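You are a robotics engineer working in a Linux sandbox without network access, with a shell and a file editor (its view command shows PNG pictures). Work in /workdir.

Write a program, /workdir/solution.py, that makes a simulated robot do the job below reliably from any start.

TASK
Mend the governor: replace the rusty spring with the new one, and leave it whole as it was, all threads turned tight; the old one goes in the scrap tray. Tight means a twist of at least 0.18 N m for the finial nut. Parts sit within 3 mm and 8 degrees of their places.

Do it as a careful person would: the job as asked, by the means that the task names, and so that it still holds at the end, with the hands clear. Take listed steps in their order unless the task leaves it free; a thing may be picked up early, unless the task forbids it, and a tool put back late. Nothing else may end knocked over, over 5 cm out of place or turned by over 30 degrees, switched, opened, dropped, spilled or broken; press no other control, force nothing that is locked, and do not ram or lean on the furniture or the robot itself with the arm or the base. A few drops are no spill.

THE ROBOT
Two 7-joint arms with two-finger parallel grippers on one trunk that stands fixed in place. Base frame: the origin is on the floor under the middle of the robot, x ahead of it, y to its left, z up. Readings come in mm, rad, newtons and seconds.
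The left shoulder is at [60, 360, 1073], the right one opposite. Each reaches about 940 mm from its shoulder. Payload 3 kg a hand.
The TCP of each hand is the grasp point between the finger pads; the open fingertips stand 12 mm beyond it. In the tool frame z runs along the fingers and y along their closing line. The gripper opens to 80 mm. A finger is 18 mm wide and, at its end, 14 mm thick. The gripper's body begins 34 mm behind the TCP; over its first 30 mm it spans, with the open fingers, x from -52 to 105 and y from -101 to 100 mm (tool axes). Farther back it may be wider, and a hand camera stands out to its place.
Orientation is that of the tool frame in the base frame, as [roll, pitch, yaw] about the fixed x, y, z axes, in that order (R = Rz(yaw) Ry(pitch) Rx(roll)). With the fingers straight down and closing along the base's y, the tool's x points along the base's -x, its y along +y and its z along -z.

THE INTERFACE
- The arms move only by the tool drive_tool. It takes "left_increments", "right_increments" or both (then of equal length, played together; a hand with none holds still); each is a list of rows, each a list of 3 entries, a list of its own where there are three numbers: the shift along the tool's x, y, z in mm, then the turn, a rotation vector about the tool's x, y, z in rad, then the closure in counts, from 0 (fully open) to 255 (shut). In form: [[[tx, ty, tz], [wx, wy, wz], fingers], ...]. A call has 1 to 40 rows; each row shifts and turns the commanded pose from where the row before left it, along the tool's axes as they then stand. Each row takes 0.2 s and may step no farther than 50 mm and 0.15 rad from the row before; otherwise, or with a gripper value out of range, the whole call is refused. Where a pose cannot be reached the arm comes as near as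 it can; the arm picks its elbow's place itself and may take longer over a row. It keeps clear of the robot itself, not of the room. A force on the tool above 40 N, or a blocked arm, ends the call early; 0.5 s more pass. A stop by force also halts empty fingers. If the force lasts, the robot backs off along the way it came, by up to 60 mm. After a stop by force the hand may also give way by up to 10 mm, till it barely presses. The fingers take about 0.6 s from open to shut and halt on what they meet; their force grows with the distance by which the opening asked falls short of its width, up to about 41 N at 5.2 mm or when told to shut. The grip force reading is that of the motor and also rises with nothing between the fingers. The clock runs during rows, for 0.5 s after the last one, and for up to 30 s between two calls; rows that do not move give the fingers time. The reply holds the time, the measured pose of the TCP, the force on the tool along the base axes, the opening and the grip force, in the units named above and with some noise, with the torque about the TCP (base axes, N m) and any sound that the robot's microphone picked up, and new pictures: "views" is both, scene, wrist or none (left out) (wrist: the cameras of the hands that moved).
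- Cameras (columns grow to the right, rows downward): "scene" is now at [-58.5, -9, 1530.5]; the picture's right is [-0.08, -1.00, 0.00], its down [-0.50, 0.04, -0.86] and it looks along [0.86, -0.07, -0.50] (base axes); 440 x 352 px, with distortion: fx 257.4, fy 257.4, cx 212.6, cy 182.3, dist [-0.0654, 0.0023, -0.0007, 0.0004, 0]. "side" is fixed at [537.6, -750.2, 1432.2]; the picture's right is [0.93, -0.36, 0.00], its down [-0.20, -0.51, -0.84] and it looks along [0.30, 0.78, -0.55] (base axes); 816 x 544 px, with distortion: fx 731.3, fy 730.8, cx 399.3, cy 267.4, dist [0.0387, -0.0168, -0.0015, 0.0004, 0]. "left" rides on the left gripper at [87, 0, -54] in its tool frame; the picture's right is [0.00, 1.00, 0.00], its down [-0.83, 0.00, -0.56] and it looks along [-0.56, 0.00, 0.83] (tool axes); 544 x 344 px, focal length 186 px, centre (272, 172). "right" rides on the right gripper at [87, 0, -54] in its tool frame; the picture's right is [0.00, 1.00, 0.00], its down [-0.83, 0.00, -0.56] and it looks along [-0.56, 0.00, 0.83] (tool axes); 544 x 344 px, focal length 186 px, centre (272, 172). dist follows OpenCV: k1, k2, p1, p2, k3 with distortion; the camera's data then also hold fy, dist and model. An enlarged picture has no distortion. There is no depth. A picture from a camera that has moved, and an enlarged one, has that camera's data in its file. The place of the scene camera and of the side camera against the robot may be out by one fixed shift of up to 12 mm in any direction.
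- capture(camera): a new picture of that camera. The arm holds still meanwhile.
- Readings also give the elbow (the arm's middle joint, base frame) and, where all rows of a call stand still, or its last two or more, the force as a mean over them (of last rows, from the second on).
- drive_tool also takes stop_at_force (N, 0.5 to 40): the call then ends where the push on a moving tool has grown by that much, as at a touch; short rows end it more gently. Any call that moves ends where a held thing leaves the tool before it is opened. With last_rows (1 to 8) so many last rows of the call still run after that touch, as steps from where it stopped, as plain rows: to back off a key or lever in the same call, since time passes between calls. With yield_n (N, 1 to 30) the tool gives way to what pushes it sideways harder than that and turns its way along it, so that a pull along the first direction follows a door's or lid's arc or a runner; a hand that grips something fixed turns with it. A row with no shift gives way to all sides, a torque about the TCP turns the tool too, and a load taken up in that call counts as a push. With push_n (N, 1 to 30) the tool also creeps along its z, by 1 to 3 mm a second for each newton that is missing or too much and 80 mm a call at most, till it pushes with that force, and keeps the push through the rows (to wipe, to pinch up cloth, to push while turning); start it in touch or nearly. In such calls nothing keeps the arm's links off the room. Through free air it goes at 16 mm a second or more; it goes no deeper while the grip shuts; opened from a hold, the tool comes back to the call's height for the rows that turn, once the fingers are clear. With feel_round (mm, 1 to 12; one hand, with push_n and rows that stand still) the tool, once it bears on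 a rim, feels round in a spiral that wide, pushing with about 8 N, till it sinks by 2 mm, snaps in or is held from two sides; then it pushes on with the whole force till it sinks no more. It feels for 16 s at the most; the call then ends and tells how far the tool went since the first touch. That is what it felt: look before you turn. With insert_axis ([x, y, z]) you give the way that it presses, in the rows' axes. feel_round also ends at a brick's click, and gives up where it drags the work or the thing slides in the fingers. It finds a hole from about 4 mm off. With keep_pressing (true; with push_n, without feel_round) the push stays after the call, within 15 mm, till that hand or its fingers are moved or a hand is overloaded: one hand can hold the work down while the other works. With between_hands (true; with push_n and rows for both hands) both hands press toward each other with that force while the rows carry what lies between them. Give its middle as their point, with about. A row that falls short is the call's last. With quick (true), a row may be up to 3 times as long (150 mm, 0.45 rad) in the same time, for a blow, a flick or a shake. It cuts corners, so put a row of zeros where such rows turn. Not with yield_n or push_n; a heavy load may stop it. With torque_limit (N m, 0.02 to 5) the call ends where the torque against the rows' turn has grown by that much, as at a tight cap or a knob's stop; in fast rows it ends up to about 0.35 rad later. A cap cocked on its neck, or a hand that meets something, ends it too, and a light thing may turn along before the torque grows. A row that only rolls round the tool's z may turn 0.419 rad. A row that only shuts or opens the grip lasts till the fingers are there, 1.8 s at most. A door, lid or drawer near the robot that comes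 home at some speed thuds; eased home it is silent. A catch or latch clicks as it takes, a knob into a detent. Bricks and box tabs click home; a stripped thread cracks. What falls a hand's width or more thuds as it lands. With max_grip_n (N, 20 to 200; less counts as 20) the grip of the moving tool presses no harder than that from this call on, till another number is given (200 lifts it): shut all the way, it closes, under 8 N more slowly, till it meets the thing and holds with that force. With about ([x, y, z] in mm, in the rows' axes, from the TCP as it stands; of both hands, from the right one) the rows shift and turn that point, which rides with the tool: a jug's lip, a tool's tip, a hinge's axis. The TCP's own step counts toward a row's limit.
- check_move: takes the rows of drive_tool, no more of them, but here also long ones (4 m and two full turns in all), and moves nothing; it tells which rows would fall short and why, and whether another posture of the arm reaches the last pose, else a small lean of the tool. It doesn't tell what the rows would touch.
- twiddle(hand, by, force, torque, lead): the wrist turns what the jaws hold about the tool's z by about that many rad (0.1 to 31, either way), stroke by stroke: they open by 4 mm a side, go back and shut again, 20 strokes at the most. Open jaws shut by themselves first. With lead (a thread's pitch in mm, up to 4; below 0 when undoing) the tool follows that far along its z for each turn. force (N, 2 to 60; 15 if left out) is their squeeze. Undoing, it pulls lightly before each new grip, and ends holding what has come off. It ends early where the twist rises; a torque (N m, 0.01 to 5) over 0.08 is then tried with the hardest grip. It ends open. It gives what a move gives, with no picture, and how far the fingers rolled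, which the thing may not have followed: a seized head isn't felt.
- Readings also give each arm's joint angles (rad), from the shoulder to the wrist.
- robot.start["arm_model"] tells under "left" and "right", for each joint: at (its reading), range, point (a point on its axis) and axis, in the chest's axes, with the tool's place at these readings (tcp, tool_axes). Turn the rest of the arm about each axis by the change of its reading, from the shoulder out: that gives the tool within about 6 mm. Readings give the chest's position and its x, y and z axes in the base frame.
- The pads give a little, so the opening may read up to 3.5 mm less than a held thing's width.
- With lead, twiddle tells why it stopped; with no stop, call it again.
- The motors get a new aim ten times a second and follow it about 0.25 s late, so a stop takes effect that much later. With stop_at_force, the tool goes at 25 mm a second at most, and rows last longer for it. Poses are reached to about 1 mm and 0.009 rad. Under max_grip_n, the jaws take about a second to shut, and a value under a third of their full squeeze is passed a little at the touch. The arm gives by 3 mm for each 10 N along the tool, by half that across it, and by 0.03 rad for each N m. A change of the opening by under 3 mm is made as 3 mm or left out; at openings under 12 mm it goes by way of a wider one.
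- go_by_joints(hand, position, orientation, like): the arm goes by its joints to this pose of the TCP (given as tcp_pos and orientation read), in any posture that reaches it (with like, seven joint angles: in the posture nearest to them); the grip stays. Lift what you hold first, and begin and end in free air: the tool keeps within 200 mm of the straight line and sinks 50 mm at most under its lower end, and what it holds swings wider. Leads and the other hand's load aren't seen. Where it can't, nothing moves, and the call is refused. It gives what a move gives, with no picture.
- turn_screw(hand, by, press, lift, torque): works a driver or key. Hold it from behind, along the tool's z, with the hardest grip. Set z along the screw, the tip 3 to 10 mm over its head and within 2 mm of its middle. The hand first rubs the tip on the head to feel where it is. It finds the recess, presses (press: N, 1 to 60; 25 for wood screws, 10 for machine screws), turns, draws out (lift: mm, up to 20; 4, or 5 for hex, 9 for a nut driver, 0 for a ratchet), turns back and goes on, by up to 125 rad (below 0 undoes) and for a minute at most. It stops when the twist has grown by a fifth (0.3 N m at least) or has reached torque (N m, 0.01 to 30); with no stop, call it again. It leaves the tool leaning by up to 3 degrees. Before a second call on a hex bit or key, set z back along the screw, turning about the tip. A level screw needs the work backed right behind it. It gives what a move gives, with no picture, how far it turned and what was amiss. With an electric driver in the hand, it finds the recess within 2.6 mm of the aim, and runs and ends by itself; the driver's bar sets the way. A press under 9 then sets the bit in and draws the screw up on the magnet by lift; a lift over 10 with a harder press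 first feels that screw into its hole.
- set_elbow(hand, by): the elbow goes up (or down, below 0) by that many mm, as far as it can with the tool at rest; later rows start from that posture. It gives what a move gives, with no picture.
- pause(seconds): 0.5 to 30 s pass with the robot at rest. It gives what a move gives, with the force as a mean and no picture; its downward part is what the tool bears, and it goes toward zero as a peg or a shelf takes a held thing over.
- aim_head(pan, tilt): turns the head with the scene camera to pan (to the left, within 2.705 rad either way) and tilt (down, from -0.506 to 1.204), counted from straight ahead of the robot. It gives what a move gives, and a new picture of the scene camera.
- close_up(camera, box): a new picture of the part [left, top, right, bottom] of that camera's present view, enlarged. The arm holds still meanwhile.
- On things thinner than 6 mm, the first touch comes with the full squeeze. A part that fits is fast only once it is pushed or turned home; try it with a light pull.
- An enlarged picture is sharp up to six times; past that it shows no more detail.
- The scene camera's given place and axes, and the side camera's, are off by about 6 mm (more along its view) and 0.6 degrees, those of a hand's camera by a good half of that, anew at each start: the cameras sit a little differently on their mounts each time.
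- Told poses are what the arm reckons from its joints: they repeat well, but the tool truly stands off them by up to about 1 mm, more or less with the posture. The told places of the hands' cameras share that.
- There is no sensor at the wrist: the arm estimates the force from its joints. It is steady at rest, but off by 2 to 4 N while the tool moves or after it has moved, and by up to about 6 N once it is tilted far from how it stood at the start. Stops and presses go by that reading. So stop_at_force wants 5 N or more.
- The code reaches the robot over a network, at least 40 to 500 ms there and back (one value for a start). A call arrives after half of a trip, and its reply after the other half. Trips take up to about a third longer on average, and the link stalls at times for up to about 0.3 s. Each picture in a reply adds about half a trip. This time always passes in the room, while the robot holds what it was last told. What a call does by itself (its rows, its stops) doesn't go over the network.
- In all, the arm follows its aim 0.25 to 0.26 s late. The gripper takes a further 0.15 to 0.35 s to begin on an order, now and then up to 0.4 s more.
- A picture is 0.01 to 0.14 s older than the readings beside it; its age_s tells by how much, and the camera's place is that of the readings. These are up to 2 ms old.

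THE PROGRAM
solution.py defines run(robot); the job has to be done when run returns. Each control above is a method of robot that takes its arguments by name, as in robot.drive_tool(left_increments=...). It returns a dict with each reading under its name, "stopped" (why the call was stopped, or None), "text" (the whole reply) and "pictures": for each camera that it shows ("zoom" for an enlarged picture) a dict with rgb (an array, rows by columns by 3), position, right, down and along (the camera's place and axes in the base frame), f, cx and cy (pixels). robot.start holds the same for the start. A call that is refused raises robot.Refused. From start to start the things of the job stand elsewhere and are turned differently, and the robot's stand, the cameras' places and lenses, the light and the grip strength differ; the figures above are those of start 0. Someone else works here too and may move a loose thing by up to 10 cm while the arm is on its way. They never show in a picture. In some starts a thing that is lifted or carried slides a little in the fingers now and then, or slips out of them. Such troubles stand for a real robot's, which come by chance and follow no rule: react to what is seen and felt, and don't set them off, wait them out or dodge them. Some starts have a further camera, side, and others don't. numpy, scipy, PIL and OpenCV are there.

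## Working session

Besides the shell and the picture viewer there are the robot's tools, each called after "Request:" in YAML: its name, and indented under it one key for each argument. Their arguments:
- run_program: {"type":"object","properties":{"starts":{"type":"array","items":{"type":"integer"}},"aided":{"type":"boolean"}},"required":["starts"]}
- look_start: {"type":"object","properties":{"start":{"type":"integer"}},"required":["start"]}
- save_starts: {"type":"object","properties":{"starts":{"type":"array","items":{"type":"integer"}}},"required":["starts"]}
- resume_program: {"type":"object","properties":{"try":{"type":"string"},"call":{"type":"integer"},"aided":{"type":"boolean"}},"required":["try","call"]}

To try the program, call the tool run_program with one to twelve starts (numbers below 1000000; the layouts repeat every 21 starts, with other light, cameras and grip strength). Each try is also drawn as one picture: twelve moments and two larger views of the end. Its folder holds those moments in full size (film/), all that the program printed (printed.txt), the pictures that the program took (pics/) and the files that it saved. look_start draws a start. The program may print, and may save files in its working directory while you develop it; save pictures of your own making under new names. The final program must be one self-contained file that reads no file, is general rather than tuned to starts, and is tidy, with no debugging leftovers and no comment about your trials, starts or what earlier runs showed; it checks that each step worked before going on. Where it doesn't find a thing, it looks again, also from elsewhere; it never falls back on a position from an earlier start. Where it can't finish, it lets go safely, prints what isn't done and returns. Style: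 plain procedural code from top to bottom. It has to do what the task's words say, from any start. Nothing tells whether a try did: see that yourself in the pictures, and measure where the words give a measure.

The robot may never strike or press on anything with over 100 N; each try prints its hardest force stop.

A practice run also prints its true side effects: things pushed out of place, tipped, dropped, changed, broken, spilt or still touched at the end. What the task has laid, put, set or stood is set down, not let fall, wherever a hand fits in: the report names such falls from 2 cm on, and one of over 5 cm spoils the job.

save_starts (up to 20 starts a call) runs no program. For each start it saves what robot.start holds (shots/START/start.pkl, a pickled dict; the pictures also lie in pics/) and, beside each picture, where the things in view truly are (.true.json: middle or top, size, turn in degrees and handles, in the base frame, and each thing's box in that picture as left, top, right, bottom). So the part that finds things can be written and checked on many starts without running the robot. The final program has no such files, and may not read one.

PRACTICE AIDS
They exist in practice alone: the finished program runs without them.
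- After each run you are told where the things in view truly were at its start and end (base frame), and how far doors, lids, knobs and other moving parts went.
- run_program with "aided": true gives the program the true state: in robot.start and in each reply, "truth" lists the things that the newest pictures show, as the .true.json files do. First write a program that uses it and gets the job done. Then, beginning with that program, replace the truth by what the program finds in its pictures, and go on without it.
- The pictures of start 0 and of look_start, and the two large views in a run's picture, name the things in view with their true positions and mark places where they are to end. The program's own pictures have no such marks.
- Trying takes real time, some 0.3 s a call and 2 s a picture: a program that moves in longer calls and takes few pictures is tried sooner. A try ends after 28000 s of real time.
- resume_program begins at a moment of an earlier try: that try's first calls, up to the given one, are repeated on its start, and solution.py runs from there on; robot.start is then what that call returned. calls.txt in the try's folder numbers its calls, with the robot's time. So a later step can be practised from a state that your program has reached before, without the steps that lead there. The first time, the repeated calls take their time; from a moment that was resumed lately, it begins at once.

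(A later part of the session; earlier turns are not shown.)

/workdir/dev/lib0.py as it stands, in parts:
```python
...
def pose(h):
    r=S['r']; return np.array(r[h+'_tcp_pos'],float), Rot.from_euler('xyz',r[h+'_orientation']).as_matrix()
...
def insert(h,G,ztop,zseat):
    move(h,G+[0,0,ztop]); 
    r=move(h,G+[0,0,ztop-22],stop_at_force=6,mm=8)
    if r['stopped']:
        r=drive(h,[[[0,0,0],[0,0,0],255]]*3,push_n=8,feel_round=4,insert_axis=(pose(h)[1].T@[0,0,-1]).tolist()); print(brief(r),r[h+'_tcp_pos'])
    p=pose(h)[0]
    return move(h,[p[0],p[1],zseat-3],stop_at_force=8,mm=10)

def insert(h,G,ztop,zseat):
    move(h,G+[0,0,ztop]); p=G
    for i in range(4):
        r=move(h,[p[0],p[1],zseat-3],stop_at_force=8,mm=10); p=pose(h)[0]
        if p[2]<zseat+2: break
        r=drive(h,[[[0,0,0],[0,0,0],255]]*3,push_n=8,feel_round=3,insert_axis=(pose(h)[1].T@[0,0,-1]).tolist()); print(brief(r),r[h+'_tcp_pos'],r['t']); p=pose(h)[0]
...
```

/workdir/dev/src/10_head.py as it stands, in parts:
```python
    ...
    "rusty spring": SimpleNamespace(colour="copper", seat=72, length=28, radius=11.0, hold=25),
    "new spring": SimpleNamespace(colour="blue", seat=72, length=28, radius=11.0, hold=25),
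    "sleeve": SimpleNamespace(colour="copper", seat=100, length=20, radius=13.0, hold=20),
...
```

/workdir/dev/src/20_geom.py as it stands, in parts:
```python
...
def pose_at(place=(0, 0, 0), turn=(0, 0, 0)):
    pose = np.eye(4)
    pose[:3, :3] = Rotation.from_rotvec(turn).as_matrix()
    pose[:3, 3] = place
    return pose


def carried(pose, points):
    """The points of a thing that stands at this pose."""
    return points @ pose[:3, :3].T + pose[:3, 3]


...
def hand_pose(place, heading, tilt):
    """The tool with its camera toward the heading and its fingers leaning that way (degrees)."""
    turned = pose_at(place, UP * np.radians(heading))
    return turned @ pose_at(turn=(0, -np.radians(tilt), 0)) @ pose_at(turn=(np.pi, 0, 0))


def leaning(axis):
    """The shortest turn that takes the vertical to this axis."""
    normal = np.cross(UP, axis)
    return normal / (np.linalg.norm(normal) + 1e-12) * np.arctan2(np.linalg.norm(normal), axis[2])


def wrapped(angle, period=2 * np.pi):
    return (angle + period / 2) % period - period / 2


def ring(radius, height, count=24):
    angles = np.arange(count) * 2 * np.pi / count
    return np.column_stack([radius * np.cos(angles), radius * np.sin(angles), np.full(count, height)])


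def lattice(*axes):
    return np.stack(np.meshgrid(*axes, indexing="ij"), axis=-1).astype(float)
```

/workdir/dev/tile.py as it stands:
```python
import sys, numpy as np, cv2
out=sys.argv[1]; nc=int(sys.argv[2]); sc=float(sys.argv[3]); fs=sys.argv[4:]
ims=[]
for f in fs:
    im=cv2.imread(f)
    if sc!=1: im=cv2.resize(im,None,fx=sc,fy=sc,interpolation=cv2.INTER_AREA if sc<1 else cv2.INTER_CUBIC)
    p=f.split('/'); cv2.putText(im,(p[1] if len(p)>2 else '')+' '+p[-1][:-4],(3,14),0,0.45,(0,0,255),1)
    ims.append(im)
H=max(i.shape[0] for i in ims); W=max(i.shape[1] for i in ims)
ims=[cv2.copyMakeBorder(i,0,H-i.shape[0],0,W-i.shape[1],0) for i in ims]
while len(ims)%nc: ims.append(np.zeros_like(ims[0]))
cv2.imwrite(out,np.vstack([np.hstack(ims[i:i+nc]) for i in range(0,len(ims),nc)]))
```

```bash
cd /workdir; cat > dev/src/30_arm.py <<'E'


# ---------------------------------------------------------------- the arm, and what it could hit

# The hand without its fingers, as boxes in the tool frame: lowest corner, highest corner.
HAND_BOXES = np.array([
    [[-23, -102, -60], [23, 102, -34]],
    [[-28, -102, -90], [28, 102, -60]],
    [[-32, -102, -120], [32, 102, -90]],
    [[-52, -18, -84], [0, 18, -48]],
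    [[29, -12, -100], [83, 12, -70]],
    [[77, -25, -85], [111, 25, -51]],
], float)
CORNERS = np.array(list(product((0, 1), repeat=3)))


def finger_boxes(opening):
    half = opening / 2
    boxes = np.array([[[-9, half, -8], [9, half + 14, 12]], [[-11, half, -34], [11, half + 24, -8]]])
    return np.concatenate([boxes, np.sort(boxes * [1, -1, 1], axis=1)])


def box_corners(boxes):
    return boxes[:, CORNERS, [0, 1, 2]]


def arm_model(start, hand):
    """The joints' axes and the tool at the start readings, in the base frame."""
    model = start["arm_model"][hand]
    chest = pose_at(start["chest position"])
    chest[:3, :3] = np.transpose(start["chest axes"])
    tool = pose_at(model["tcp"])
    tool[:3, :3] = np.transpose(model["tool_axes"])
    axes = np.array(model["axis"]) @ chest[:3, :3].T
    return SimpleNamespace(at=np.array(model["at"]), limits=np.array(model["range"]), tool=chest @ tool,
                           points=carried(chest, np.array(model["point"])),
                           axes=axes / np.linalg.norm(axes, axis=1, keepdims=True))


def arm_chain(arm, joints):
    """Tool poses, joint places and joint axes for rows of joint angles."""
    moved = np.tile(np.eye(4), (len(joints), 1, 1))
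    points, axes = [], []
    for point, axis, angle in zip(arm.points, arm.axes, (joints - arm.at).T):
        points.append(moved[:, :3, :3] @ point + moved[:, :3, 3])
        axes.append(moved[:, :3, :3] @ axis)
        step = np.tile(np.eye(4), (len(joints), 1, 1))
        step[:, :3, :3] = Rotation.from_rotvec(np.outer(angle, axis)).as_matrix()
        step[:, :3, 3] = point - step[:, :3, :3] @ point
        moved = moved @ step
    return moved @ arm.tool, np.stack(points, 1), np.stack(axes, 1)


def postures(arm, poses, joints, rounds=30):
    """Joint angles for tool poses, found from the given ones, and how much room they leave (rad)."""
    middle, half = arm.limits.mean(1), np.ptp(arm.limits, axis=1) / 2
    for turn in range(rounds):
        tools, points, axes = arm_chain(arm, joints)
        twist = Rotation.from_matrix(poses[:, :3, :3] @ tools[:, :3, :3].transpose(0, 2, 1)).as_rotvec()
        error = np.hstack([(poses[:, :3, 3] - tools[:, :3, 3]) / 300, twist])
        rates = np.dstack([np.cross(axes, tools[:, None, :3, 3] - points) / 300, axes])
        inverse = rates @ np.linalg.inv(rates.transpose(0, 2, 1) @ rates + 1e-3 * np.eye(6))
        ease = -0.3 * ((joints - middle) / half) ** 9 - 0.1 * joints * [0, 0, 1, 0, 0, 0, 0]
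        ease *= turn < 0.7 * rounds
        step = ease + np.einsum("nij,nj->ni", inverse, error - np.einsum("nij,ni->nj", rates, ease))
        step *= np.minimum(1, 0.4 / (np.abs(step).max(1, keepdims=True) + 1e-9))
        joints = np.clip(joints + step, *arm.limits.T)
    room = (half - np.abs(joints - middle)) - [0, 0, 0, 0.45, 0, 0, 0]
    return joints, np.where(np.linalg.norm(error, axis=1) < 0.005, room.min(1), -1.0)


def natural_postures(arm, poses):
    """The same with the elbow up: the start posture, swung toward each pose and rolled to it."""
    def bearing(vectors):
        return np.arctan2(vectors[..., 1], vectors[..., 0])

    swing = bearing(poses[:, :3, 3] - arm.points[0]) - bearing(arm.tool[:3, 3] - arm.points[0])
    roll = np.array([spin_of(pose) for pose in poses]) - spin_of(arm.tool) - swing
    joints = np.tile(arm.at, (len(poses), 1))
    joints[:, 0] += swing * np.sign(arm.axes[0, 2])
    middle = arm.limits[6].mean()
    joints[:, 6] = middle + wrapped(joints[:, 6] + roll * np.sign(arm.axes[6, 2]) - middle)
    return postures(arm, poses, joints)


def spin_of(pose):
    """The heading that the tool's x would have with the fingers brought straight down."""
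    x_axis = Rotation.from_rotvec(-leaning(-pose[:3, 2])).apply(pose[:3, 0])
    return np.arctan2(x_axis[1], x_axis[0])


def box_gap(boxes, balls):
    outside = np.maximum(boxes[:, None, 0] - balls[:, :3], balls[:, :3] - boxes[:, None, 1])
    return (np.linalg.norm(np.maximum(outside, 0), axis=2) - balls[:, 3]).min(initial=99.0)


def rod_gap(start, end, radius, balls):
    along = np.clip((balls[:, :3] - start) @ (end - start) / ((end - start) @ (end - start)), 0, 1)
    distance = np.linalg.norm(balls[:, :3] - start - np.outer(along, end - start), axis=1)
    return (distance - balls[:, 3]).min(initial=199.0) - radius


def clearance(job, pose, joints, opening, solids):
    """How far fingers, hand and forearm stay beyond their safety margins; below 0 is too near."""
    def near(balls):
        local = np.column_stack([carried(np.linalg.inv(pose), balls[:, :3]), balls[:, 3]])
        return local[(np.abs(local[:, :3] - [30, 0, -55]) < [125, 145, 110]).all(1)]

    def over_bench(boxes):
        return carried(pose, box_corners(boxes))[..., 2].min() - job.bench

    fingers, things = finger_boxes(opening), near(solids)
    _, (points,), (axes,) = arm_chain(job.arm, joints[None])
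    wrist, flange = points[5], carried(pose, np.array([[0, 0, -150.0], [0, 0, -240.0]]))
    rods = [(flange[0], flange[1], 47), (points[6], wrist, 50), (wrist, points[3], 62),
            (wrist - 80 * axes[5], wrist + 80 * axes[5], 50)]
    return min(box_gap(fingers, things) - 1.5, 10 * (over_bench(fingers) - 1),
               box_gap(HAND_BOXES, np.vstack([things, near(job.clutter)])) - 3, over_bench(HAND_BOXES) - 6,
               *(rod_gap(*rod, solids) - 3 for rod in rods),
               *(min(rod[0][2], rod[1][2]) - rod[2] - job.bench - 20 for rod in rods))
E
cat > dev/src/35_model.py <<'E'


# ---------------------------------------------------------------- the things on the bench

BALL_CENTRES = ring(28.3, 20.0, 3)      # of the head; its x axis points at a ball
BALL_RADIUS = 9.0
TRAY = np.array([50.0, 65.0, 25.0])     # half width, half length, height


def drum(radius, bottom, top, count=24):
    return np.vstack([ring(radius, bottom, count), ring(radius, top, count)])


def globe(centre, radius):
    return centre + np.vstack([ring(radius * np.cos(a), radius * np.sin(a)) for a in np.linspace(-1.45, 1.45, 13)])


def balls_at(points, radius):
    points = np.reshape(points, (-1, 3))
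    return np.column_stack([points, np.full(len(points), radius)])


def part_solid(name, pose):
    part = PARTS[name]
    heights = np.arange(4, 14 if name == "nut" else part.length, 6.0)
    rim = np.vstack([ring(part.radius - 4, height, 8) for height in heights])
    balls = [balls_at(carried(pose, rim), 4.0), balls_at(carried(pose, UP * (part.length - 5)), 5.0)]
    if name == "head":
        balls.append(balls_at(carried(pose, BALL_CENTRES), BALL_RADIUS))
    return np.vstack(balls)


def stand_solid(stand):
    """Base plate, bolts, pedestal, gear, pulley and spindle; the stand's x points at the pulley."""
    pulley = ring(13, 0, 10)[:, [2, 0, 1]] + [52, 0, 53]
    shapes = [(lattice(np.linspace(-40, 40, 11), np.linspace(-30, 30, 9), [3]), 5),
              (lattice([-35, 35], [-25, 25], [8]), 7), (lattice([0], [0], [8, 30, 45]), 22),
              (ring(12, 67, 12), 5), (lattice([20, 32], [0], [40, 53]), 10), (pulley, 9),
              (lattice([0], [0], np.arange(72, SPINDLE_TIP - 3, 3)), 4)]
    return np.vstack([balls_at(carried(stand, points), radius) for points, radius in shapes])


def tray_solid(pose):
    grid = lattice(np.linspace(-1, 1, 15) * (TRAY[0] - 3), np.linspace(-1, 1, 19) * (TRAY[1] - 3), [TRAY[2] - 3])
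    return balls_at(carried(pose, np.vstack([grid[[0, -1]].reshape(-1, 3), grid[:, [0, -1]].reshape(-1, 3)])), 3.0)


def solids(job, without=None):
    """All that is known to stand on the bench, as rows of x, y, z and radius."""
    balls = [job.tall, stand_solid(job.stand)]
    balls += [part_solid(name, pose) for name, pose in job.places.items() if name != without]
    if job.tray is not None:
        balls.append(tray_solid(job.tray))
    return np.vstack(balls)
E
cat > dev/off.py <<'E'
import sys,pickle,time,glob; sys.path.insert(0,'dev')
for f in sorted(glob.glob('dev/src/[1-8]*.py')): exec(compile(open(f).read(),f,'exec'))
from col import truth
np.set_printoptions(precision=2,suppress=True,linewidth=200)
def alltruth(s):
    th={}
    import json
    for k in (s%21,s%21+21):
        for f in glob.glob(f'shots/{k}/pics/*.true.json'):
            for t in json.load(open(f))['things']:
                if 'centre' in t or t['name'] not in th: th[t['name']]=t
    return th
def truejob(s,hand):
    d=pickle.load(open(f'shots/{s}/start.pkl','rb')); T=alltruth(s)
    job=SimpleNamespace(arm=arm_model(d,hand),bench=740.0,hand=hand)
    n=T['finial nut']; yaw=np.radians(n['yaw'])
    job.stand=pose_at([*n['centre'][:2],740],UP*yaw)
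    t=T['scrap tray']; job.tray=pose_at([*(t.get('centre') or t['top'])[:2],740],UP*np.radians(t['yaw']))
    L=T.get('leaflet'); job.tall=np.zeros((0,4))
    if L:
        P=pose_at([*L['centre'][:2],740],UP*np.radians(L['yaw']))
        g=lattice(np.arange(-210,211,20),np.linspace(0,1,15),[0]).reshape(-1,3); g=np.column_stack([g[:,0],-96+135*g[:,1],265*g[:,1]])
        job.tall=balls_at(carried(P,g),10)
    job.clutter=np.zeros((0,4))
    B=T.get('peg board')
    if B: job.clutter=balls_at(carried(pose_at([*B['centre'][:2],740],UP*np.radians(B['yaw'])),lattice(np.arange(-21,22,7),np.arange(-105,106,7),[16])),5)
    sp=T['spring']; c=np.array(sp['centre'])
    if sp['tilt']<45: P=pose_at(c-14*UP)
    else:
        a=np.radians(sp['yaw']+90); ax=np.array([np.cos(a),np.sin(a),0]); P=pose_at(c-14*ax,leaning(ax))
    job.places={'new spring':P}
    return job,d,T
E
cat > dev/t_plan.py <<'E'
exec(open('dev/off.py').read())
def best(job,poses,opening,sol,lift=70):
    poses=np.array(poses); q,room=natural_postures(job.arm,poses)
    up=poses.copy(); up[:,2,3]+=lift; q2,room2=postures(job.arm,up,q,15); room=np.minimum(room,room2)
    out=[]
    for i in np.flatnonzero(room>0.03):
        c=clearance(job,poses[i],q[i],opening,sol)
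        if c>0: out.append((min(c,10)/10+min(room[i],0.5)*2,i,c,room[i]))
    out.sort(reverse=True); return out
H=range(0,360,10)
for s in range(21):
  for hand in('left','right'):
    job,d,T=truejob(s,hand); sol=solids(job,'new spring'); G=job.stand[:3,3]; t0=time.time()
    line=f"{s:2d} {hand:5s} d{np.linalg.norm((G-job.arm.points[0])[:2]):.0f} leaf {int(len(job.tall)>0)}"
    def rep(o): return f"n{len(o):2d}"+(f" c{o[0][2]:2.0f} r{o[0][3]:.2f}" if o else ' '*10)
    line+=' | top '+rep(best(job,[hand_pose(G+UP*186,h,0) for h in H],40,sol,100))
    for t in (42,60,75,90): line+=f' | g{t} '+rep(best(job,[hand_pose(G+UP*97,h,t) for h in H],45,sol,125))
    P=job.places['new spring']
    if P[2,2]>0.7: line+=' | spring '+rep(best(job,[P@hand_pose(UP*25,h,42) for h in H],45,sol))
    else:
        for t in (60,75,90): line+=f' | lying{t} '+rep(best(job,[P@F@hand_pose(UP*20,h,t) for h in H for F in(np.eye(4),pose_at(UP*28,(np.pi,0,0)))],45,sol))
    line+=' | tray '+rep(best(job,[hand_pose(job.tray[:3,3]+UP*29,h,36) for h in H],36,sol))
    print(line)
E
python3 dev/t_plan.py
```

```text
 0 left  d902 leaf 0 | top n 0           | g42 n 0           | g60 n 6 c 6 r0.23 | g75 n 2 c14 r0.13 | g90 n 1 c15 r0.18 | lying60 n 0           | lying75 n 0           | lying90 n 0           | tray n19 c15 r0.61
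 0 right d768 leaf 0 | top n35 c14 r0.40 | g42 n 0           | g60 n14 c 6 r0.88 | g75 n 8 c14 r0.74 | g90 n 7 c15 r0.58 | lying60 n 0           | lying75 n 0           | lying90 n 0           | tray n18 c15 r0.70
 1 left  d633 leaf 1 | top n36 c14 r0.71 | g42 n 0           | g60 n21 c 6 r0.67 | g75 n12 c14 r0.58 | g90 n 7 c15 r0.60 | spring n 9 c13 r0.74 | tray n20 c15 r0.74
 1 right d507 leaf 1 | top n32 c14 r0.22 | g42 n 0           | g60 n28 c 6 r0.89 | g75 n25 c13 r0.61 | g90 n15 c11 r0.71 | spring n14 c14 r0.52 | tray n23 c14 r0.54
 2 left  d670 leaf 1 | top n36 c14 r0.87 | g42 n 0           | g60 n19 c 6 r0.60 | g75 n 9 c14 r0.59 | g90 n 6 c15 r0.59 | spring n12 c17 r0.52 | tray n18 c15 r0.64
 2 right d483 leaf 1 | top n33 c14 r0.14 | g42 n 0           | g60 n25 c 6 r0.62 | g75 n19 c13 r0.60 | g90 n14 c11 r0.80 | spring n 0           | tray n25 c15 r0.57
 3 left  d668 leaf 1 | top n36 c14 r0.86 | g42 n 0           | g60 n18 c 6 r0.57 | g75 n10 c14 r0.55 | g90 n 7 c11 r0.54 | lying60 n 0           | lying75 n 0           | lying90 n 0           | tray n19 c13 r0.55
 3 right d550 leaf 1 | top n32 c14 r0.38 | g42 n 0           | g60 n29 c 6 r0.62 | g75 n20 c13 r0.74 | g90 n 8 c11 r0.61 | lying60 n 0           | lying75 n 0           | lying90 n 0           | tray n18 c13 r0.72
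 4 left  d781 leaf 0 | top n34 c14 r0.22 | g42 n 0           | g60 n14 c 6 r0.85 | g75 n11 c15 r0.74 | g90 n 7 c15 r0.65 | spring n12 c11 r0.72 | tray n34 c14 r0.66
 4 right d776 leaf 0 | top n34 c14 r0.29 | g42 n 0           | g60 n15 c 6 r0.86 | g75 n 7 c14 r0.78 | g90 n 7 c15 r0.62 | spring n16 c11 r0.61 | tray n14 c15 r0.52
 5 left  d741 leaf 1 | top n36 c14 r0.64 | g42 n 0           | g60 n14 c 6 r0.87 | g75 n 6 c14 r0.85 | g90 n 4 c15 r0.76 | spring n28 c20 r0.52 | tray n13 c15 r0.64
 5 right d510 leaf 1 | top n32 c14 r0.24 | g42 n 0           | g60 n25 c 6 r0.56 | g75 n18 c13 r0.60 | g90 n 9 c11 r0.80 | spring n26 c20 r0.57 | tray n19 c10 r0.51
 6 left  d635 leaf 1 | top n36 c14 r0.71 | g42 n 0           | g60 n17 c 6 r0.57 | g75 n 8 c14 r0.55 | g90 n 7 c15 r0.56 | spring n 6 c17 r0.32 | tray n18 c15 r0.67
 6 right d576 leaf 1 | top n33 c14 r0.47 | g42 n 0           | g60 n23 c 6 r0.60 | g75 n 8 c13 r0.85 | g90 n 3 c11 r0.45 | spring n12 c20 r0.53 | tray n11 c 6 r0.74
 7 left  d669 leaf 1 | top n36 c14 r0.86 | g42 n 0           | g60 n18 c 6 r0.57 | g75 n10 c14 r0.55 | g90 n 7 c11 r0.55 | spring n 1 c 4 r0.27 | tray n16 c15 r0.58
 7 right d550 leaf 1 | top n32 c14 r0.38 | g42 n 0           | g60 n28 c 6 r0.62 | g75 n20 c13 r0.74 | g90 n 7 c11 r0.61 | spring n11 c12 r0.70 | tray n13 c 8 r0.82
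 8 left  d781 leaf 0 | top n34 c14 r0.22 | g42 n 0           | g60 n14 c 6 r0.85 | g75 n11 c15 r0.74 | g90 n 7 c15 r0.65 | spring n 8 c11 r0.66 | tray n34 c14 r0.67
 8 right d776 leaf 0 | top n34 c14 r0.29 | g42 n 0           | g60 n14 c 6 r0.86 | g75 n 7 c14 r0.79 | g90 n 7 c15 r0.63 | spring n14 c11 r0.74 | tray n14 c15 r0.52
 9 left  d832 leaf 0 | top n 0           | g42 n 0           | g60 n13 c 6 r0.69 | g75 n 8 c14 r0.60 | g90 n 6 c15 r0.53 | spring n 8 c20 r0.59 | tray n20 c15 r0.76
 9 right d736 leaf 0 | top n36 c14 r0.68 | g42 n 0           | g60 n15 c 6 r0.52 | g75 n 8 c14 r0.55 | g90 n 7 c15 r0.63 | spring n 4 c18 r0.56 | tray n25 c15 r0.84
10 left  d669 leaf 1 | top n36 c14 r0.87 | g42 n 0           | g60 n17 c 6 r0.57 | g75 n 8 c14 r0.56 | g90 n 6 c11 r0.55 | spring n 0           | tray n16 c15 r0.54
10 right d550 leaf 1 | top n32 c14 r0.38 | g42 n 0           | g60 n21 c 6 r0.62 | g75 n11 c13 r0.74 | g90 n 5 c11 r0.61 | spring n 0           | tray n16 c12 r0.88
11 left  d680 leaf 1 | top n36 c14 r0.92 | g42 n 0           | g60 n17 c 6 r0.68 | g75 n 9 c14 r0.66 | g90 n 5 c15 r0.66 | spring n30 c20 r0.57 | tray n15 c10 r0.58
11 right d417 leaf 1 | top n 0           | g42 n 0           | g60 n20 c 6 r0.64 | g75 n19 c14 r0.56 | g90 n15 c11 r0.54 | spring n 8 c11 r0.11 | tray n14 c10 r0.46
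12 left  d780 leaf 0 | top n34 c14 r0.22 | g42 n 0           | g60 n14 c 6 r0.83 | g75 n11 c15 r0.74 | g90 n 7 c15 r0.65 | spring n 9 c28 r0.66 | tray n34 c14 r0.66
12 right d776 leaf 0 | top n34 c14 r0.29 | g42 n 0           | g60 n14 c 6 r0.85 | g75 n 7 c14 r0.81 | g90 n 7 c15 r0.65 | spring n18 c28 r0.66 | tray n14 c15 r0.52
13 left  d600 leaf 1 | top n34 c14 r0.57 | g42 n 0           | g60 n25 c 6 r0.63 | g75 n13 c16 r0.54 | g90 n 8 c15 r0.57 | spring n 8 c14 r0.27 | tray n28 c10 r0.74
13 right d464 leaf 1 | top n33 c14 r0.08 | g42 n 0           | g60 n24 c 6 r0.93 | g75 n20 c13 r0.51 | g90 n14 c11 r0.79 | spring n14 c20 r0.52 | tray n26 c10 r0.57
14 left  d832 leaf 0 | top n 0           | g42 n 0           | g60 n13 c 6 r0.69 | g75 n 8 c14 r0.59 | g90 n 7 c15 r0.53 | lying60 n 0           | lying75 n 0           | lying90 n 0           | tray n27 c15 r0.79
14 right d736 leaf 0 | top n36 c14 r0.68 | g42 n 0           | g60 n15 c 6 r0.52 | g75 n 8 c14 r0.56 | g90 n 7 c15 r0.65 | lying60 n 0           | lying75 n 0           | lying90 n 0           | tray n19 c10 r0.50
15 left  d668 leaf 1 | top n36 c14 r0.86 | g42 n 0           | g60 n18 c 6 r0.57 | g75 n10 c14 r0.55 | g90 n 7 c11 r0.54 | spring n11 c19 r0.38 | tray n16 c15 r0.58
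15 right d550 leaf 1 | top n32 c14 r0.38 | g42 n 0           | g60 n28 c 6 r0.62 | g75 n14 c13 r0.74 | g90 n 5 c11 r0.61 | spring n14 c16 r0.52 | tray n13 c 8 r0.82
16 left  d739 leaf 0 | top n36 c14 r0.66 | g42 n 0           | g60 n14 c 6 r0.55 | g75 n11 c15 r0.84 | g90 n 8 c15 r0.78 | lying60 n 0           | lying75 n 0           | lying90 n 0           | tray n23 c11 r0.52
16 right d826 leaf 0 | top n 0           | g42 n 0           | g60 n13 c 6 r0.70 | g75 n 5 c14 r0.65 | g90 n 5 c15 r0.57 | lying60 n 0           | lying75 n 0           | lying90 n 0           | tray n20 c15 r0.84
17 left  d669 leaf 1 | top n36 c14 r0.87 | g42 n 0           | g60 n18 c 6 r0.57 | g75 n 8 c14 r0.55 | g90 n 7 c11 r0.54 | spring n 2 c 7 r0.51 | tray n16 c15 r0.54
17 right d550 leaf 1 | top n32 c14 r0.38 | g42 n 0           | g60 n25 c 6 r0.62 | g75 n12 c13 r0.74 | g90 n 5 c11 r0.61 | spring n11 c20 r0.59 | tray n16 c11 r0.87
18 left  d780 leaf 0 | top n34 c14 r0.23 | g42 n 0           | g60 n14 c 6 r0.77 | g75 n10 c15 r0.73 | g90 n 7 c15 r0.64 | spring n 0           | tray n24 c12 r0.81
18 right d776 leaf 0 | top n34 c14 r0.29 | g42 n 0           | g60 n14 c 6 r0.84 | g75 n 7 c14 r0.75 | g90 n 7 c15 r0.58 | spring n 0           | tray n25 c12 r0.64
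19 left  d780 leaf 0 | top n34 c14 r0.22 | g42 n 0           | g60 n14 c 6 r0.78 | g75 n10 c15 r0.74 | g90 n 7 c15 r0.65 | spring n28 c20 r0.63 | tray n34 c14 r0.67
19 right d776 leaf 0 | top n34 c14 r0.30 | g42 n 0           | g60 n14 c 6 r0.86 | g75 n 7 c14 r0.79 | g90 n 7 c15 r0.64 | spring n28 c20 r0.53 | tray n14 c15 r0.52
20 left  d709 leaf 0 | top n36 c14 r0.60 | g42 n 0           | g60 n17 c 6 r0.73 | g75 n11 c16 r0.70 | g90 n 6 c15 r0.69 | spring n21 c18 r0.80 | tray n14 c 8 r0.62
20 right d886 leaf 0 | top n 0           | g42 n 0           | g60 n 7 c 6 r0.36 | g75 n 2 c13 r0.32 | g90 n 2 c 8 r0.33 | spring n24 c10 r0.73 | tray n12 c 8 r0.53
```

```bash
cd /workdir; python3 dev/tile.py v/a.png 2 1 runs/005_start0/pics/004_zoom.png runs/005_start0/pics/007_zoom.png runs/013_start1/pics/107_zoom.png runs/013_start1/pics/154_zoom.png; python3 - <<'E'
exec(open('/workdir/dev/off.py').read())
for s in (0,3,14,16,10,18,7,17):
    T=alltruth(s); print(s,T['spring'],T.get('leaflet'),T['finial nut']['centre'])
E
```

```text
0 {'name': 'spring', 'centre': [866.0, -129.0, 751.0], 'size': [22.0, 22.0, 28.0], 'yaw': -88.0, 'tilt': 90, 'foot_top_z': [738.0, 764.0], 'box': [182, 185, 191, 195]} None [800.0, -155.0, 925.0]
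3 {'name': 'spring', 'centre': [606.0, -161.0, 751.0], 'size': [22.0, 22.0, 28.0], 'yaw': 32.0, 'tilt': 90, 'foot_top_z': [736.0, 766.0], 'box': [144, 104, 156, 117]} {'name': 'leaflet', 'centre': [551.0, -426.0, 873.0], 'size': [420.0, 193.0, 265.0], 'yaw': -177.0, 'tilt': 0, 'foot_top_z': [740.0, 1005.0], 'box': [0, 0, 119, 206]} [545.0, -100.0, 925.0]
14 {'name': 'spring', 'centre': [679.0, -54.0, 751.0], 'size': [22.0, 22.0, 28.0], 'yaw': 86.0, 'tilt': 90, 'foot_top_z': [738.0, 764.0], 'box': [174, 112, 186, 126]} None [750.0, -105.0, 925.0]
16 {'name': 'spring', 'centre': [638.0, -60.0, 751.0], 'size': [22.0, 22.0, 28.0], 'yaw': -48.0, 'tilt': 90, 'foot_top_z': [738.0, 764.0], 'box': [97, 90, 118, 107]} None [750.0, 95.0, 925.0]
10 {'name': 'spring', 'centre': [459.0, -171.0, 754.0], 'size': [22.0, 22.0, 28.0], 'yaw': -156.0, 'tilt': 0, 'foot_top_z': [740.0, 768.0], 'box': [101, 5, 122, 20]} {'name': 'leaflet', 'centre': [546.0, -339.0, 873.0], 'size': [420.0, 193.0, 265.0], 'yaw': -178.0, 'tilt': 0, 'foot_top_z': [740.0, 1005.0], 'box': [0, 0, 139, 191]} [545.0, -100.0, 925.0]
18 {'name': 'spring', 'centre': [738.0, 29.0, 762.0], 'size': [22.0, 22.0, 28.0], 'yaw': 31.0, 'tilt': 0, 'foot_top_z': [748.0, 776.0], 'box': [176, 128, 187, 139]} None [750.0, -5.0, 925.0]
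7 {'name': 'spring', 'centre': [633.0, -200.0, 754.0], 'size': [22.0, 22.0, 28.0], 'yaw': 123.0, 'tilt': 0, 'foot_top_z': [740.0, 768.0], 'box': [148, 129, 161, 140]} {'name': 'leaflet', 'centre': [550.0, -414.0, 873.0], 'size': [420.0, 193.0, 265.0], 'yaw': -176.0, 'tilt': 0, 'foot_top_z': [740.0, 1005.0], 'box': [0, 0, 138, 234]} [545.0, -100.0, 925.0]
17 {'name': 'spring', 'centre': [649.0, -130.0, 754.0], 'size': [22.0, 22.0, 28.0], 'yaw': 32.0, 'tilt': 0, 'foot_top_z': [740.0, 768.0], 'box': [159, 123, 172, 135]} {'name': 'leaflet', 'centre': [556.0, -355.0, 873.0], 'size': [420.0, 193.0, 265.0], 'yaw': 178.0, 'tilt': 0, 'foot_top_z': [740.0, 1005.0], 'box': [0, 0, 135, 224]} [545.0, -100.0, 925.0]
```

View /workdir/v/a.png

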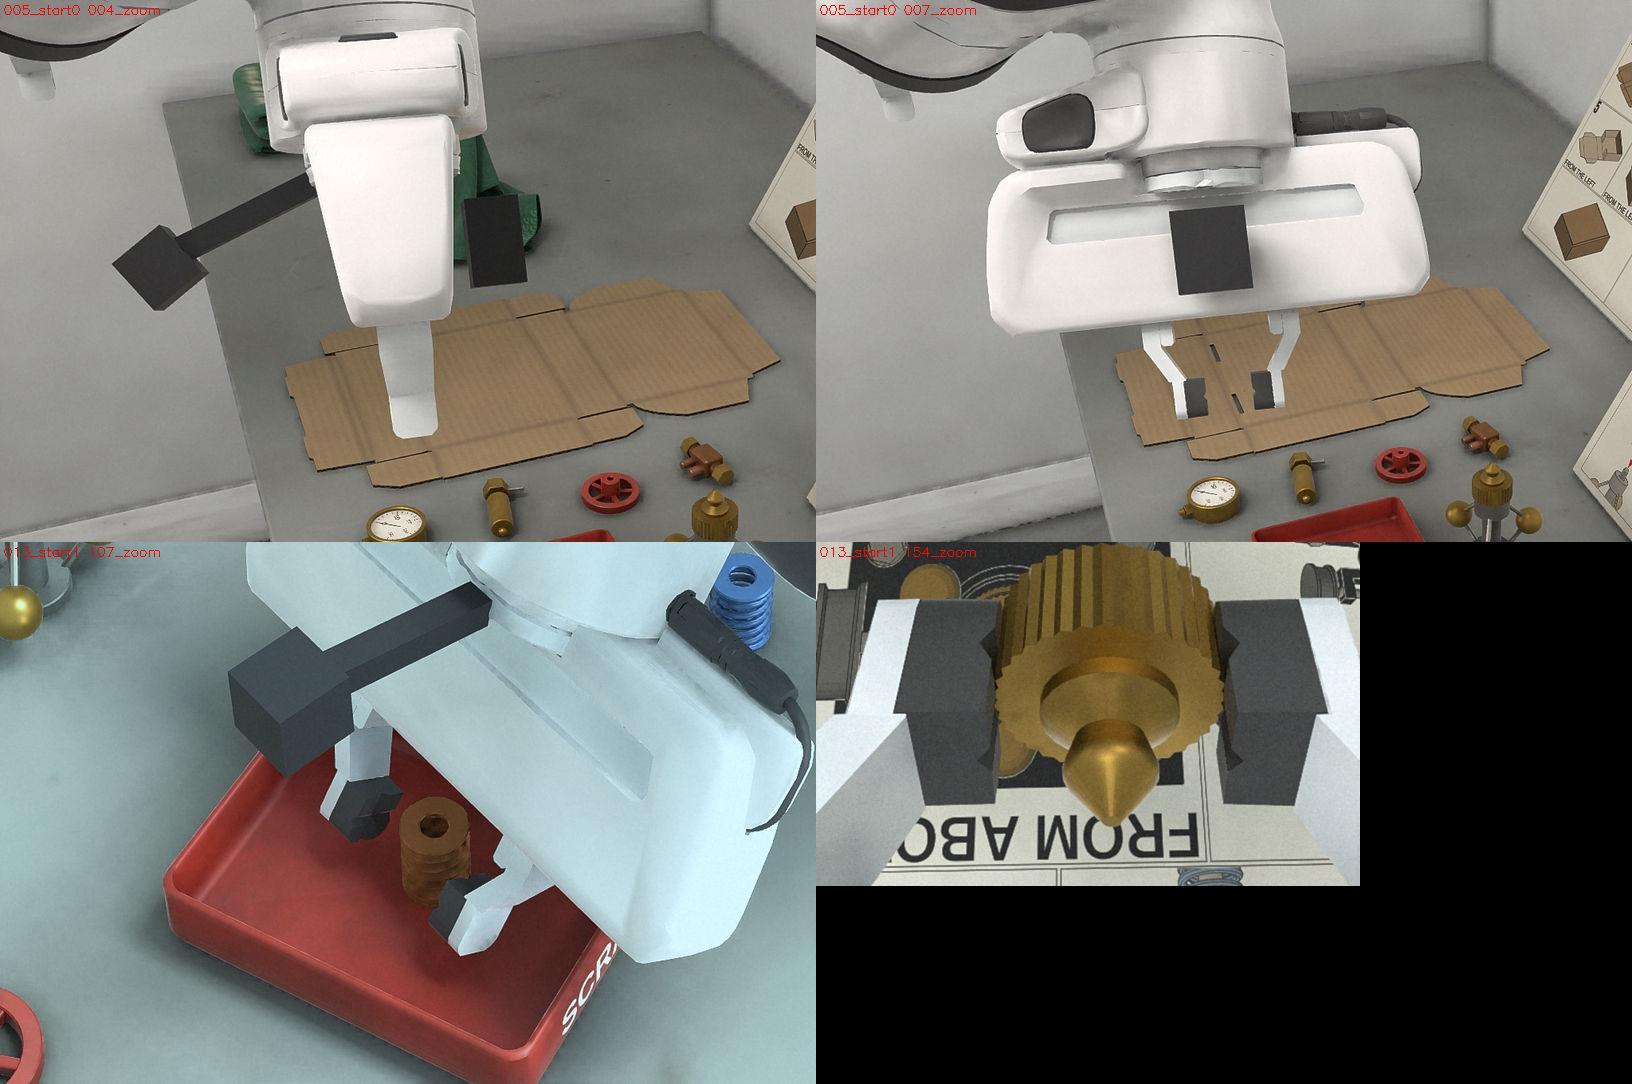

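```bash
cd /workdir; python3 - <<'E'
s=open('dev/src/30_arm.py').read()
a=s.index('# The hand without'); b=s.index('CORNERS =')
s=s[:a]+'''# The hand without its fingers, as boxes in the tool frame: lowest corner, highest corner.
HAND_BOXES = np.array([
    [[-21, -102, -45], [21, 102, -35]],
    [[-24, -102, -65], [24, 102, -45]],
    [[-28, -102, -90], [28, 102, -65]],
    [[-32, -102, -160], [32, 102, -90]],
    [[-52, -18, -84], [0, 18, -48]],
    [[29, -8, -100], [58, 8, -78]],
    [[58, -8, -90], [83, 8, -70]],
    [[77, -13, -72], [90, 13, -59]],
    [[85, -13, -85], [101, 13, -53]],
    [[98, -13, -77], [111, 13, -64]],
], float)
'''+s[b:]
open('dev/src/30_arm.py','w').write(s)
E
cat > dev/t_s0.py <<'E'
exec(open('dev/off.py').read())
rng=np.random.default_rng(0)
for hand in('right','left'):
    job,d,T=truejob(0,hand); sol=solids(job,'new spring'); P=job.places['new spring']; c=P[:3,3]+14*P[:3,2]
    N=30000
    az=rng.uniform(-180,180,N); lean=rng.uniform(0,60,N); spin=rng.uniform(-180,180,N); off=rng.uniform(-1,1,(N,3))*[14,26,0]; back=rng.uniform(5,9,N)
    poses=[]
    for i in range(N):
        a=np.radians(az[i]); R=pose_at(turn=np.radians(lean[i])*np.array([np.sin(a),-np.cos(a),0]))@hand_pose((0,0,0),spin[i],0)
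        R[:3,3]=c-R[:3,:3]@[off[i,0],off[i,1],back[i]]; poses.append(R)
    poses=np.array(poses)
    ok=[i for i in range(N) if np.linalg.norm(carried(poses[i],np.array([0,0,-207.]))-job.arm.points[0])<805 and clearance(job,poses[i],job.arm.at,78,sol)>0]
    print(hand,len(ok))
    if not ok: continue
    q,room=natural_postures(job.arm,poses[ok]); res=[]
    for k,i in enumerate(ok):
        if room[k]>-0.3:
            cl=clearance(job,poses[i],q[k],78,sol)
            if cl>0: res.append((room[k],cl,az[i],lean[i],spin[i],*off[i,:2],back[i],np.degrees(np.arccos(abs(poses[i][:3,1]@P[:3,2]))),np.degrees(np.arcsin(poses[i][2,1]))))
    res.sort(reverse=True); print(len(res)); print('room clear az lean spin offx offy back angle(y,axis) yslope'); print(np.array(res[:30]))
E
python3 dev/t_s0.py
```

```text
right 0
left 0
```

```bash
cd /workdir; cat > dev/t_s0.py <<'E'
exec(open('dev/off.py').read())
rng=np.random.default_rng(0)
for hand in('right','left'):
  for opening in (0,80):
    job,d,T=truejob(0,hand); sol=solids(job,'new spring'); P=job.places['new spring']; c=P[:3,3]+14*P[:3,2]
    N=30000
    az=rng.uniform(-100,120,N); lean=rng.uniform(0,75,N); spin=rng.uniform(-180,180,N); ang=rng.uniform(-180,180,N)
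    poses=[]
    for i in range(N):
        a=np.radians(az[i]); R=pose_at(turn=np.radians(lean[i])*np.array([np.sin(a),-np.cos(a),0]))@hand_pose((0,0,0),spin[i],0)
        b=np.radians(ang[i]); tip=c+[24*np.cos(b),22*np.sin(b),4]
        R[:3,3]=tip-R[:3,:3]@[0,(opening/2+7)*np.sign(-R[2,1]),6]; poses.append(R)
    poses=np.array(poses)
    ok=[i for i in range(N) if np.linalg.norm(carried(poses[i],np.array([0,0,-207.]))-job.arm.points[0])<805 and clearance(job,poses[i],job.arm.at,opening,sol)>0]
    print(hand,opening,len(ok))
    if not ok: continue
    q,room=natural_postures(job.arm,poses[ok]); res=[]
    for k,i in enumerate(ok):
        if room[k]>-0.3:
            cl=clearance(job,poses[i],q[k],opening,sol)
            if cl>0: res.append((room[k],cl,az[i],lean[i],spin[i],ang[i],np.degrees(np.arccos(abs(poses[i][:3,1]@P[:3,2]))),np.degrees(np.arcsin(poses[i][2,1])),q[k][3]))
    res.sort(key=lambda r:-min(r[0]*30,r[1])); print(len(res)); print('room clear az lean spin where angle(y,axis) yslope q4'); print(np.array(res[:14]))
E
python3 dev/t_s0.py
```

```text
right 0 10
1
room clear az lean spin where angle(y,axis) yslope q4
[[  0.02   6.17 -37.51  26.5  -90.6  116.41  20.91 -20.9    0.58]]
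right 80 42
2
room clear az lean spin where angle(y,axis) yslope q4
[[   0.04    1.93  -24.88   33.77   88.67  144.46   30.64   30.63    0.75]
 [  -0.05    2.29   36.68   10.85 -157.86  110.49   69.64    2.71    0.51]]
left 0 0
left 80 0
```

```bash
cd /workdir; cat > dev/t_plan.py <<'E'
exec(open('dev/off.py').read())
def best(job,poses,opening,sol,lift=70):
    poses=np.array(poses); q,room=natural_postures(job.arm,poses)
    up=poses.copy(); up[:,2,3]+=lift; q2,room2=postures(job.arm,up,q,15); room=np.minimum(room,room2)
    out=[]
    for i in np.flatnonzero(room>0.03):
        c=clearance(job,poses[i],q[i],opening,sol)
        if c>0: out.append((min(c,10)/10+min(room[i],0.5)*2,i,c,room[i]))
    out.sort(reverse=True); return out
H=range(0,360,10)
for s in range(21):
  for hand in('left','right'):
    job,d,T=truejob(s,hand); sol=solids(job,'new spring'); G=job.stand[:3,3]; t0=time.time()
    dd=np.linalg.norm((G-job.arm.points[0])[:2])
    if dd>800 or (s not in(3,7,10,17) and dd<580): continue
    line=f"{s:2d} {hand:5s} d{dd:.0f}"
    def rep(o): return f"n{len(o):2d}"+(f" c{o[0][2]:2.0f} r{o[0][3]:.2f}" if o else ' '*10)
    for t in (46,50): line+=f' | g{t} '+rep(best(job,[hand_pose(G+UP*97,h,t) for h in H],40,sol,125))
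    P=job.places['new spring']
    if P[2,2]>0.7:
        for t in (46,50,0,20,-20): line+=f' | s{t} '+rep(best(job,[P@hand_pose(UP*25,h,t) for h in H],36,sol))
    else:
        for t in (60,70,80,90): line+=f' | ly{t} '+rep(best(job,[P@F@hand_pose(UP*19,h,t)@pose_at(-7*UP) for h in H for F in(np.eye(4),pose_at(UP*28,(np.pi,0,0)))],36,sol))
    print(line)
E
python3 dev/t_plan.py
```

```text
 0 right d768 | g46 n20 c 4 r0.62 | g50 n19 c 6 r0.77 | ly60 n 0           | ly70 n 0           | ly80 n 0           | ly90 n 0          
 1 left  d633 | g46 n27 c 4 r0.80 | g50 n23 c 6 r0.70 | s46 n 9 c12 r0.78 | s50 n 9 c 9 r0.82 | s0 n20 c18 r0.42 | s20 n16 c25 r0.51 | s-20 n14 c25 r0.51
 2 left  d670 | g46 n26 c 4 r0.69 | g50 n22 c 6 r0.69 | s46 n10 c10 r0.65 | s50 n 8 c10 r0.65 | s0 n 9 c12 r0.81 | s20 n12 c11 r0.80 | s-20 n12 c10 r0.57
 3 left  d668 | g46 n28 c 4 r0.73 | g50 n22 c 6 r0.73 | ly60 n 0           | ly70 n 0           | ly80 n 0           | ly90 n 0          
 3 right d550 | g46 n30 c 4 r0.97 | g50 n30 c 6 r0.95 | ly60 n 1 c 1 r0.64 | ly70 n 1 c11 r0.57 | ly80 n 1 c12 r0.51 | ly90 n 2 c17 r0.46
 4 left  d781 | g46 n17 c 4 r0.52 | g50 n17 c 6 r0.83 | s46 n 8 c10 r0.72 | s50 n 7 c 7 r0.75 | s0 n26 c33 r0.60 | s20 n20 c27 r0.75 | s-20 n14 c27 r0.54
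 4 right d776 | g46 n19 c 4 r0.56 | g50 n18 c 6 r0.83 | s46 n 6 c10 r0.60 | s50 n 6 c10 r0.63 | s0 n26 c33 r0.76 | s20 n26 c27 r0.58 | s-20 n21 c14 r0.73
 5 left  d741 | g46 n21 c 4 r0.78 | g50 n21 c 6 r0.85 | s46 n27 c15 r0.54 | s50 n26 c10 r0.55 | s0 n36 c54 r0.41 | s20 n36 c45 r0.51 | s-20 n36 c34 r0.65
 6 left  d635 | g46 n27 c 4 r0.64 | g50 n22 c 6 r0.64 | s46 n 8 c11 r0.30 | s50 n 8 c10 r0.29 | s0 n 6 c12 r0.32 | s20 n 9 c14 r0.27 | s-20 n11 c14 r0.25
 7 left  d669 | g46 n28 c 4 r0.74 | g50 n22 c 6 r0.73 | s46 n 1 c 1 r0.25 | s50 n 0           | s0 n 0           | s20 n 1 c 4 r0.27 | s-20 n 1 c 5 r0.27
 7 right d550 | g46 n29 c 4 r0.97 | g50 n29 c 6 r0.95 | s46 n 8 c14 r0.60 | s50 n 7 c10 r0.47 | s0 n35 c21 r0.54 | s20 n30 c21 r0.53 | s-20 n23 c15 r0.83
 8 left  d781 | g46 n17 c 4 r0.52 | g50 n17 c 6 r0.83 | s46 n 4 c10 r0.65 | s50 n 3 c 8 r0.68 | s0 n17 c16 r0.34 | s20 n 8 c10 r0.68 | s-20 n 8 c17 r0.56
 8 right d776 | g46 n18 c 4 r0.57 | g50 n17 c 6 r0.80 | s46 n 4 c10 r0.74 | s50 n 3 c 8 r0.59 | s0 n17 c10 r0.87 | s20 n12 c10 r0.73 | s-20 n12 c11 r0.87
 9 right d736 | g46 n21 c 4 r0.91 | g50 n20 c 6 r0.59 | s46 n 4 c15 r0.55 | s50 n 3 c10 r0.55 | s0 n 0           | s20 n 5 c22 r0.33 | s-20 n 4 c10 r0.61
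10 left  d669 | g46 n28 c 4 r0.74 | g50 n22 c 6 r0.73 | s46 n 0           | s50 n 0           | s0 n 9 c11 r0.83 | s20 n 7 c10 r0.75 | s-20 n 0          
10 right d550 | g46 n29 c 4 r0.97 | g50 n28 c 6 r0.94 | s46 n 0           | s50 n 0           | s0 n 1 c 1 r0.03 | s20 n 2 c10 r0.05 | s-20 n 0          
11 left  d680 | g46 n26 c 4 r0.68 | g50 n23 c 6 r0.91 | s46 n29 c15 r0.53 | s50 n28 c10 r0.57 | s0 n36 c33 r0.22 | s20 n34 c23 r0.46 | s-20 n33 c23 r0.46
12 left  d780 | g46 n17 c 4 r0.52 | g50 n17 c 6 r0.83 | s46 n 9 c23 r0.64 | s50 n 9 c18 r0.60 | s0 n26 c20 r0.30 | s20 n15 c28 r0.68 | s-20 n12 c42 r0.52
12 right d776 | g46 n18 c 4 r0.57 | g50 n17 c 6 r0.76 | s46 n15 c23 r0.66 | s50 n13 c18 r0.65 | s0 n28 c14 r0.83 | s20 n26 c28 r0.63 | s-20 n21 c19 r0.86
13 left  d600 | g46 n30 c 4 r0.87 | g50 n30 c 6 r0.60 | s46 n 9 c15 r0.28 | s50 n 9 c10 r0.30 | s0 n20 c18 r0.18 | s20 n10 c18 r0.16 | s-20 n 8 c18 r0.16
14 right d736 | g46 n21 c 4 r0.91 | g50 n21 c 6 r0.59 | ly60 n 0           | ly70 n 1 c 0 r0.75 | ly80 n 3 c 3 r0.84 | ly90 n 4 c10 r0.85
15 left  d668 | g46 n28 c 4 r0.73 | g50 n22 c 6 r0.73 | s46 n12 c 9 r0.46 | s50 n12 c15 r0.40 | s0 n26 c26 r0.32 | s20 n26 c19 r0.51 | s-20 n21 c19 r0.51
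16 left  d739 | g46 n21 c 4 r0.62 | g50 n20 c 6 r0.90 | ly60 n 1 c 1 r0.28 | ly70 n 1 c11 r0.40 | ly80 n 2 c24 r0.56 | ly90 n 4 c23 r0.74
17 left  d669 | g46 n27 c 4 r0.74 | g50 n21 c 6 r0.73 | s46 n 2 c 6 r0.48 | s50 n 3 c 4 r0.45 | s0 n 0           | s20 n 3 c16 r0.47 | s-20 n 3 c16 r0.47
17 right d550 | g46 n30 c 4 r0.97 | g50 n29 c 6 r0.94 | s46 n 5 c15 r0.48 | s50 n 3 c 9 r0.33 | s0 n 3 c 2 r0.41 | s20 n17 c16 r0.87 | s-20 n16 c34 r0.87
18 left  d780 | g46 n17 c 4 r0.52 | g50 n17 c 6 r0.83 | s46 n 0           | s50 n 2 c 0 r0.73 | s0 n 0           | s20 n 0           | s-20 n 0          
18 right d776 | g46 n19 c 4 r0.56 | g50 n18 c 6 r0.84 | s46 n 0           | s50 n 0           | s0 n 0           | s20 n 0           | s-20 n 0          
19 left  d780 | g46 n17 c 4 r0.52 | g50 n17 c 6 r0.83 | s46 n22 c15 r0.62 | s50 n19 c10 r0.61 | s0 n36 c53 r0.76 | s20 n36 c45 r0.56 | s-20 n36 c33 r0.82
19 right d776 | g46 n18 c 4 r0.57 | g50 n17 c 6 r0.79 | s46 n27 c15 r0.54 | s50 n27 c10 r0.55 | s0 n36 c53 r0.52 | s20 n36 c45 r0.53 | s-20 n36 c33 r0.76
20 left  d709 | g46 n23 c 4 r0.69 | g50 n21 c 6 r0.91 | s46 n17 c11 r0.80 | s50 n13 c18 r0.51 | s0 n36 c33 r0.87 | s20 n36 c31 r0.67 | s-20 n34 c20 r0.65
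```

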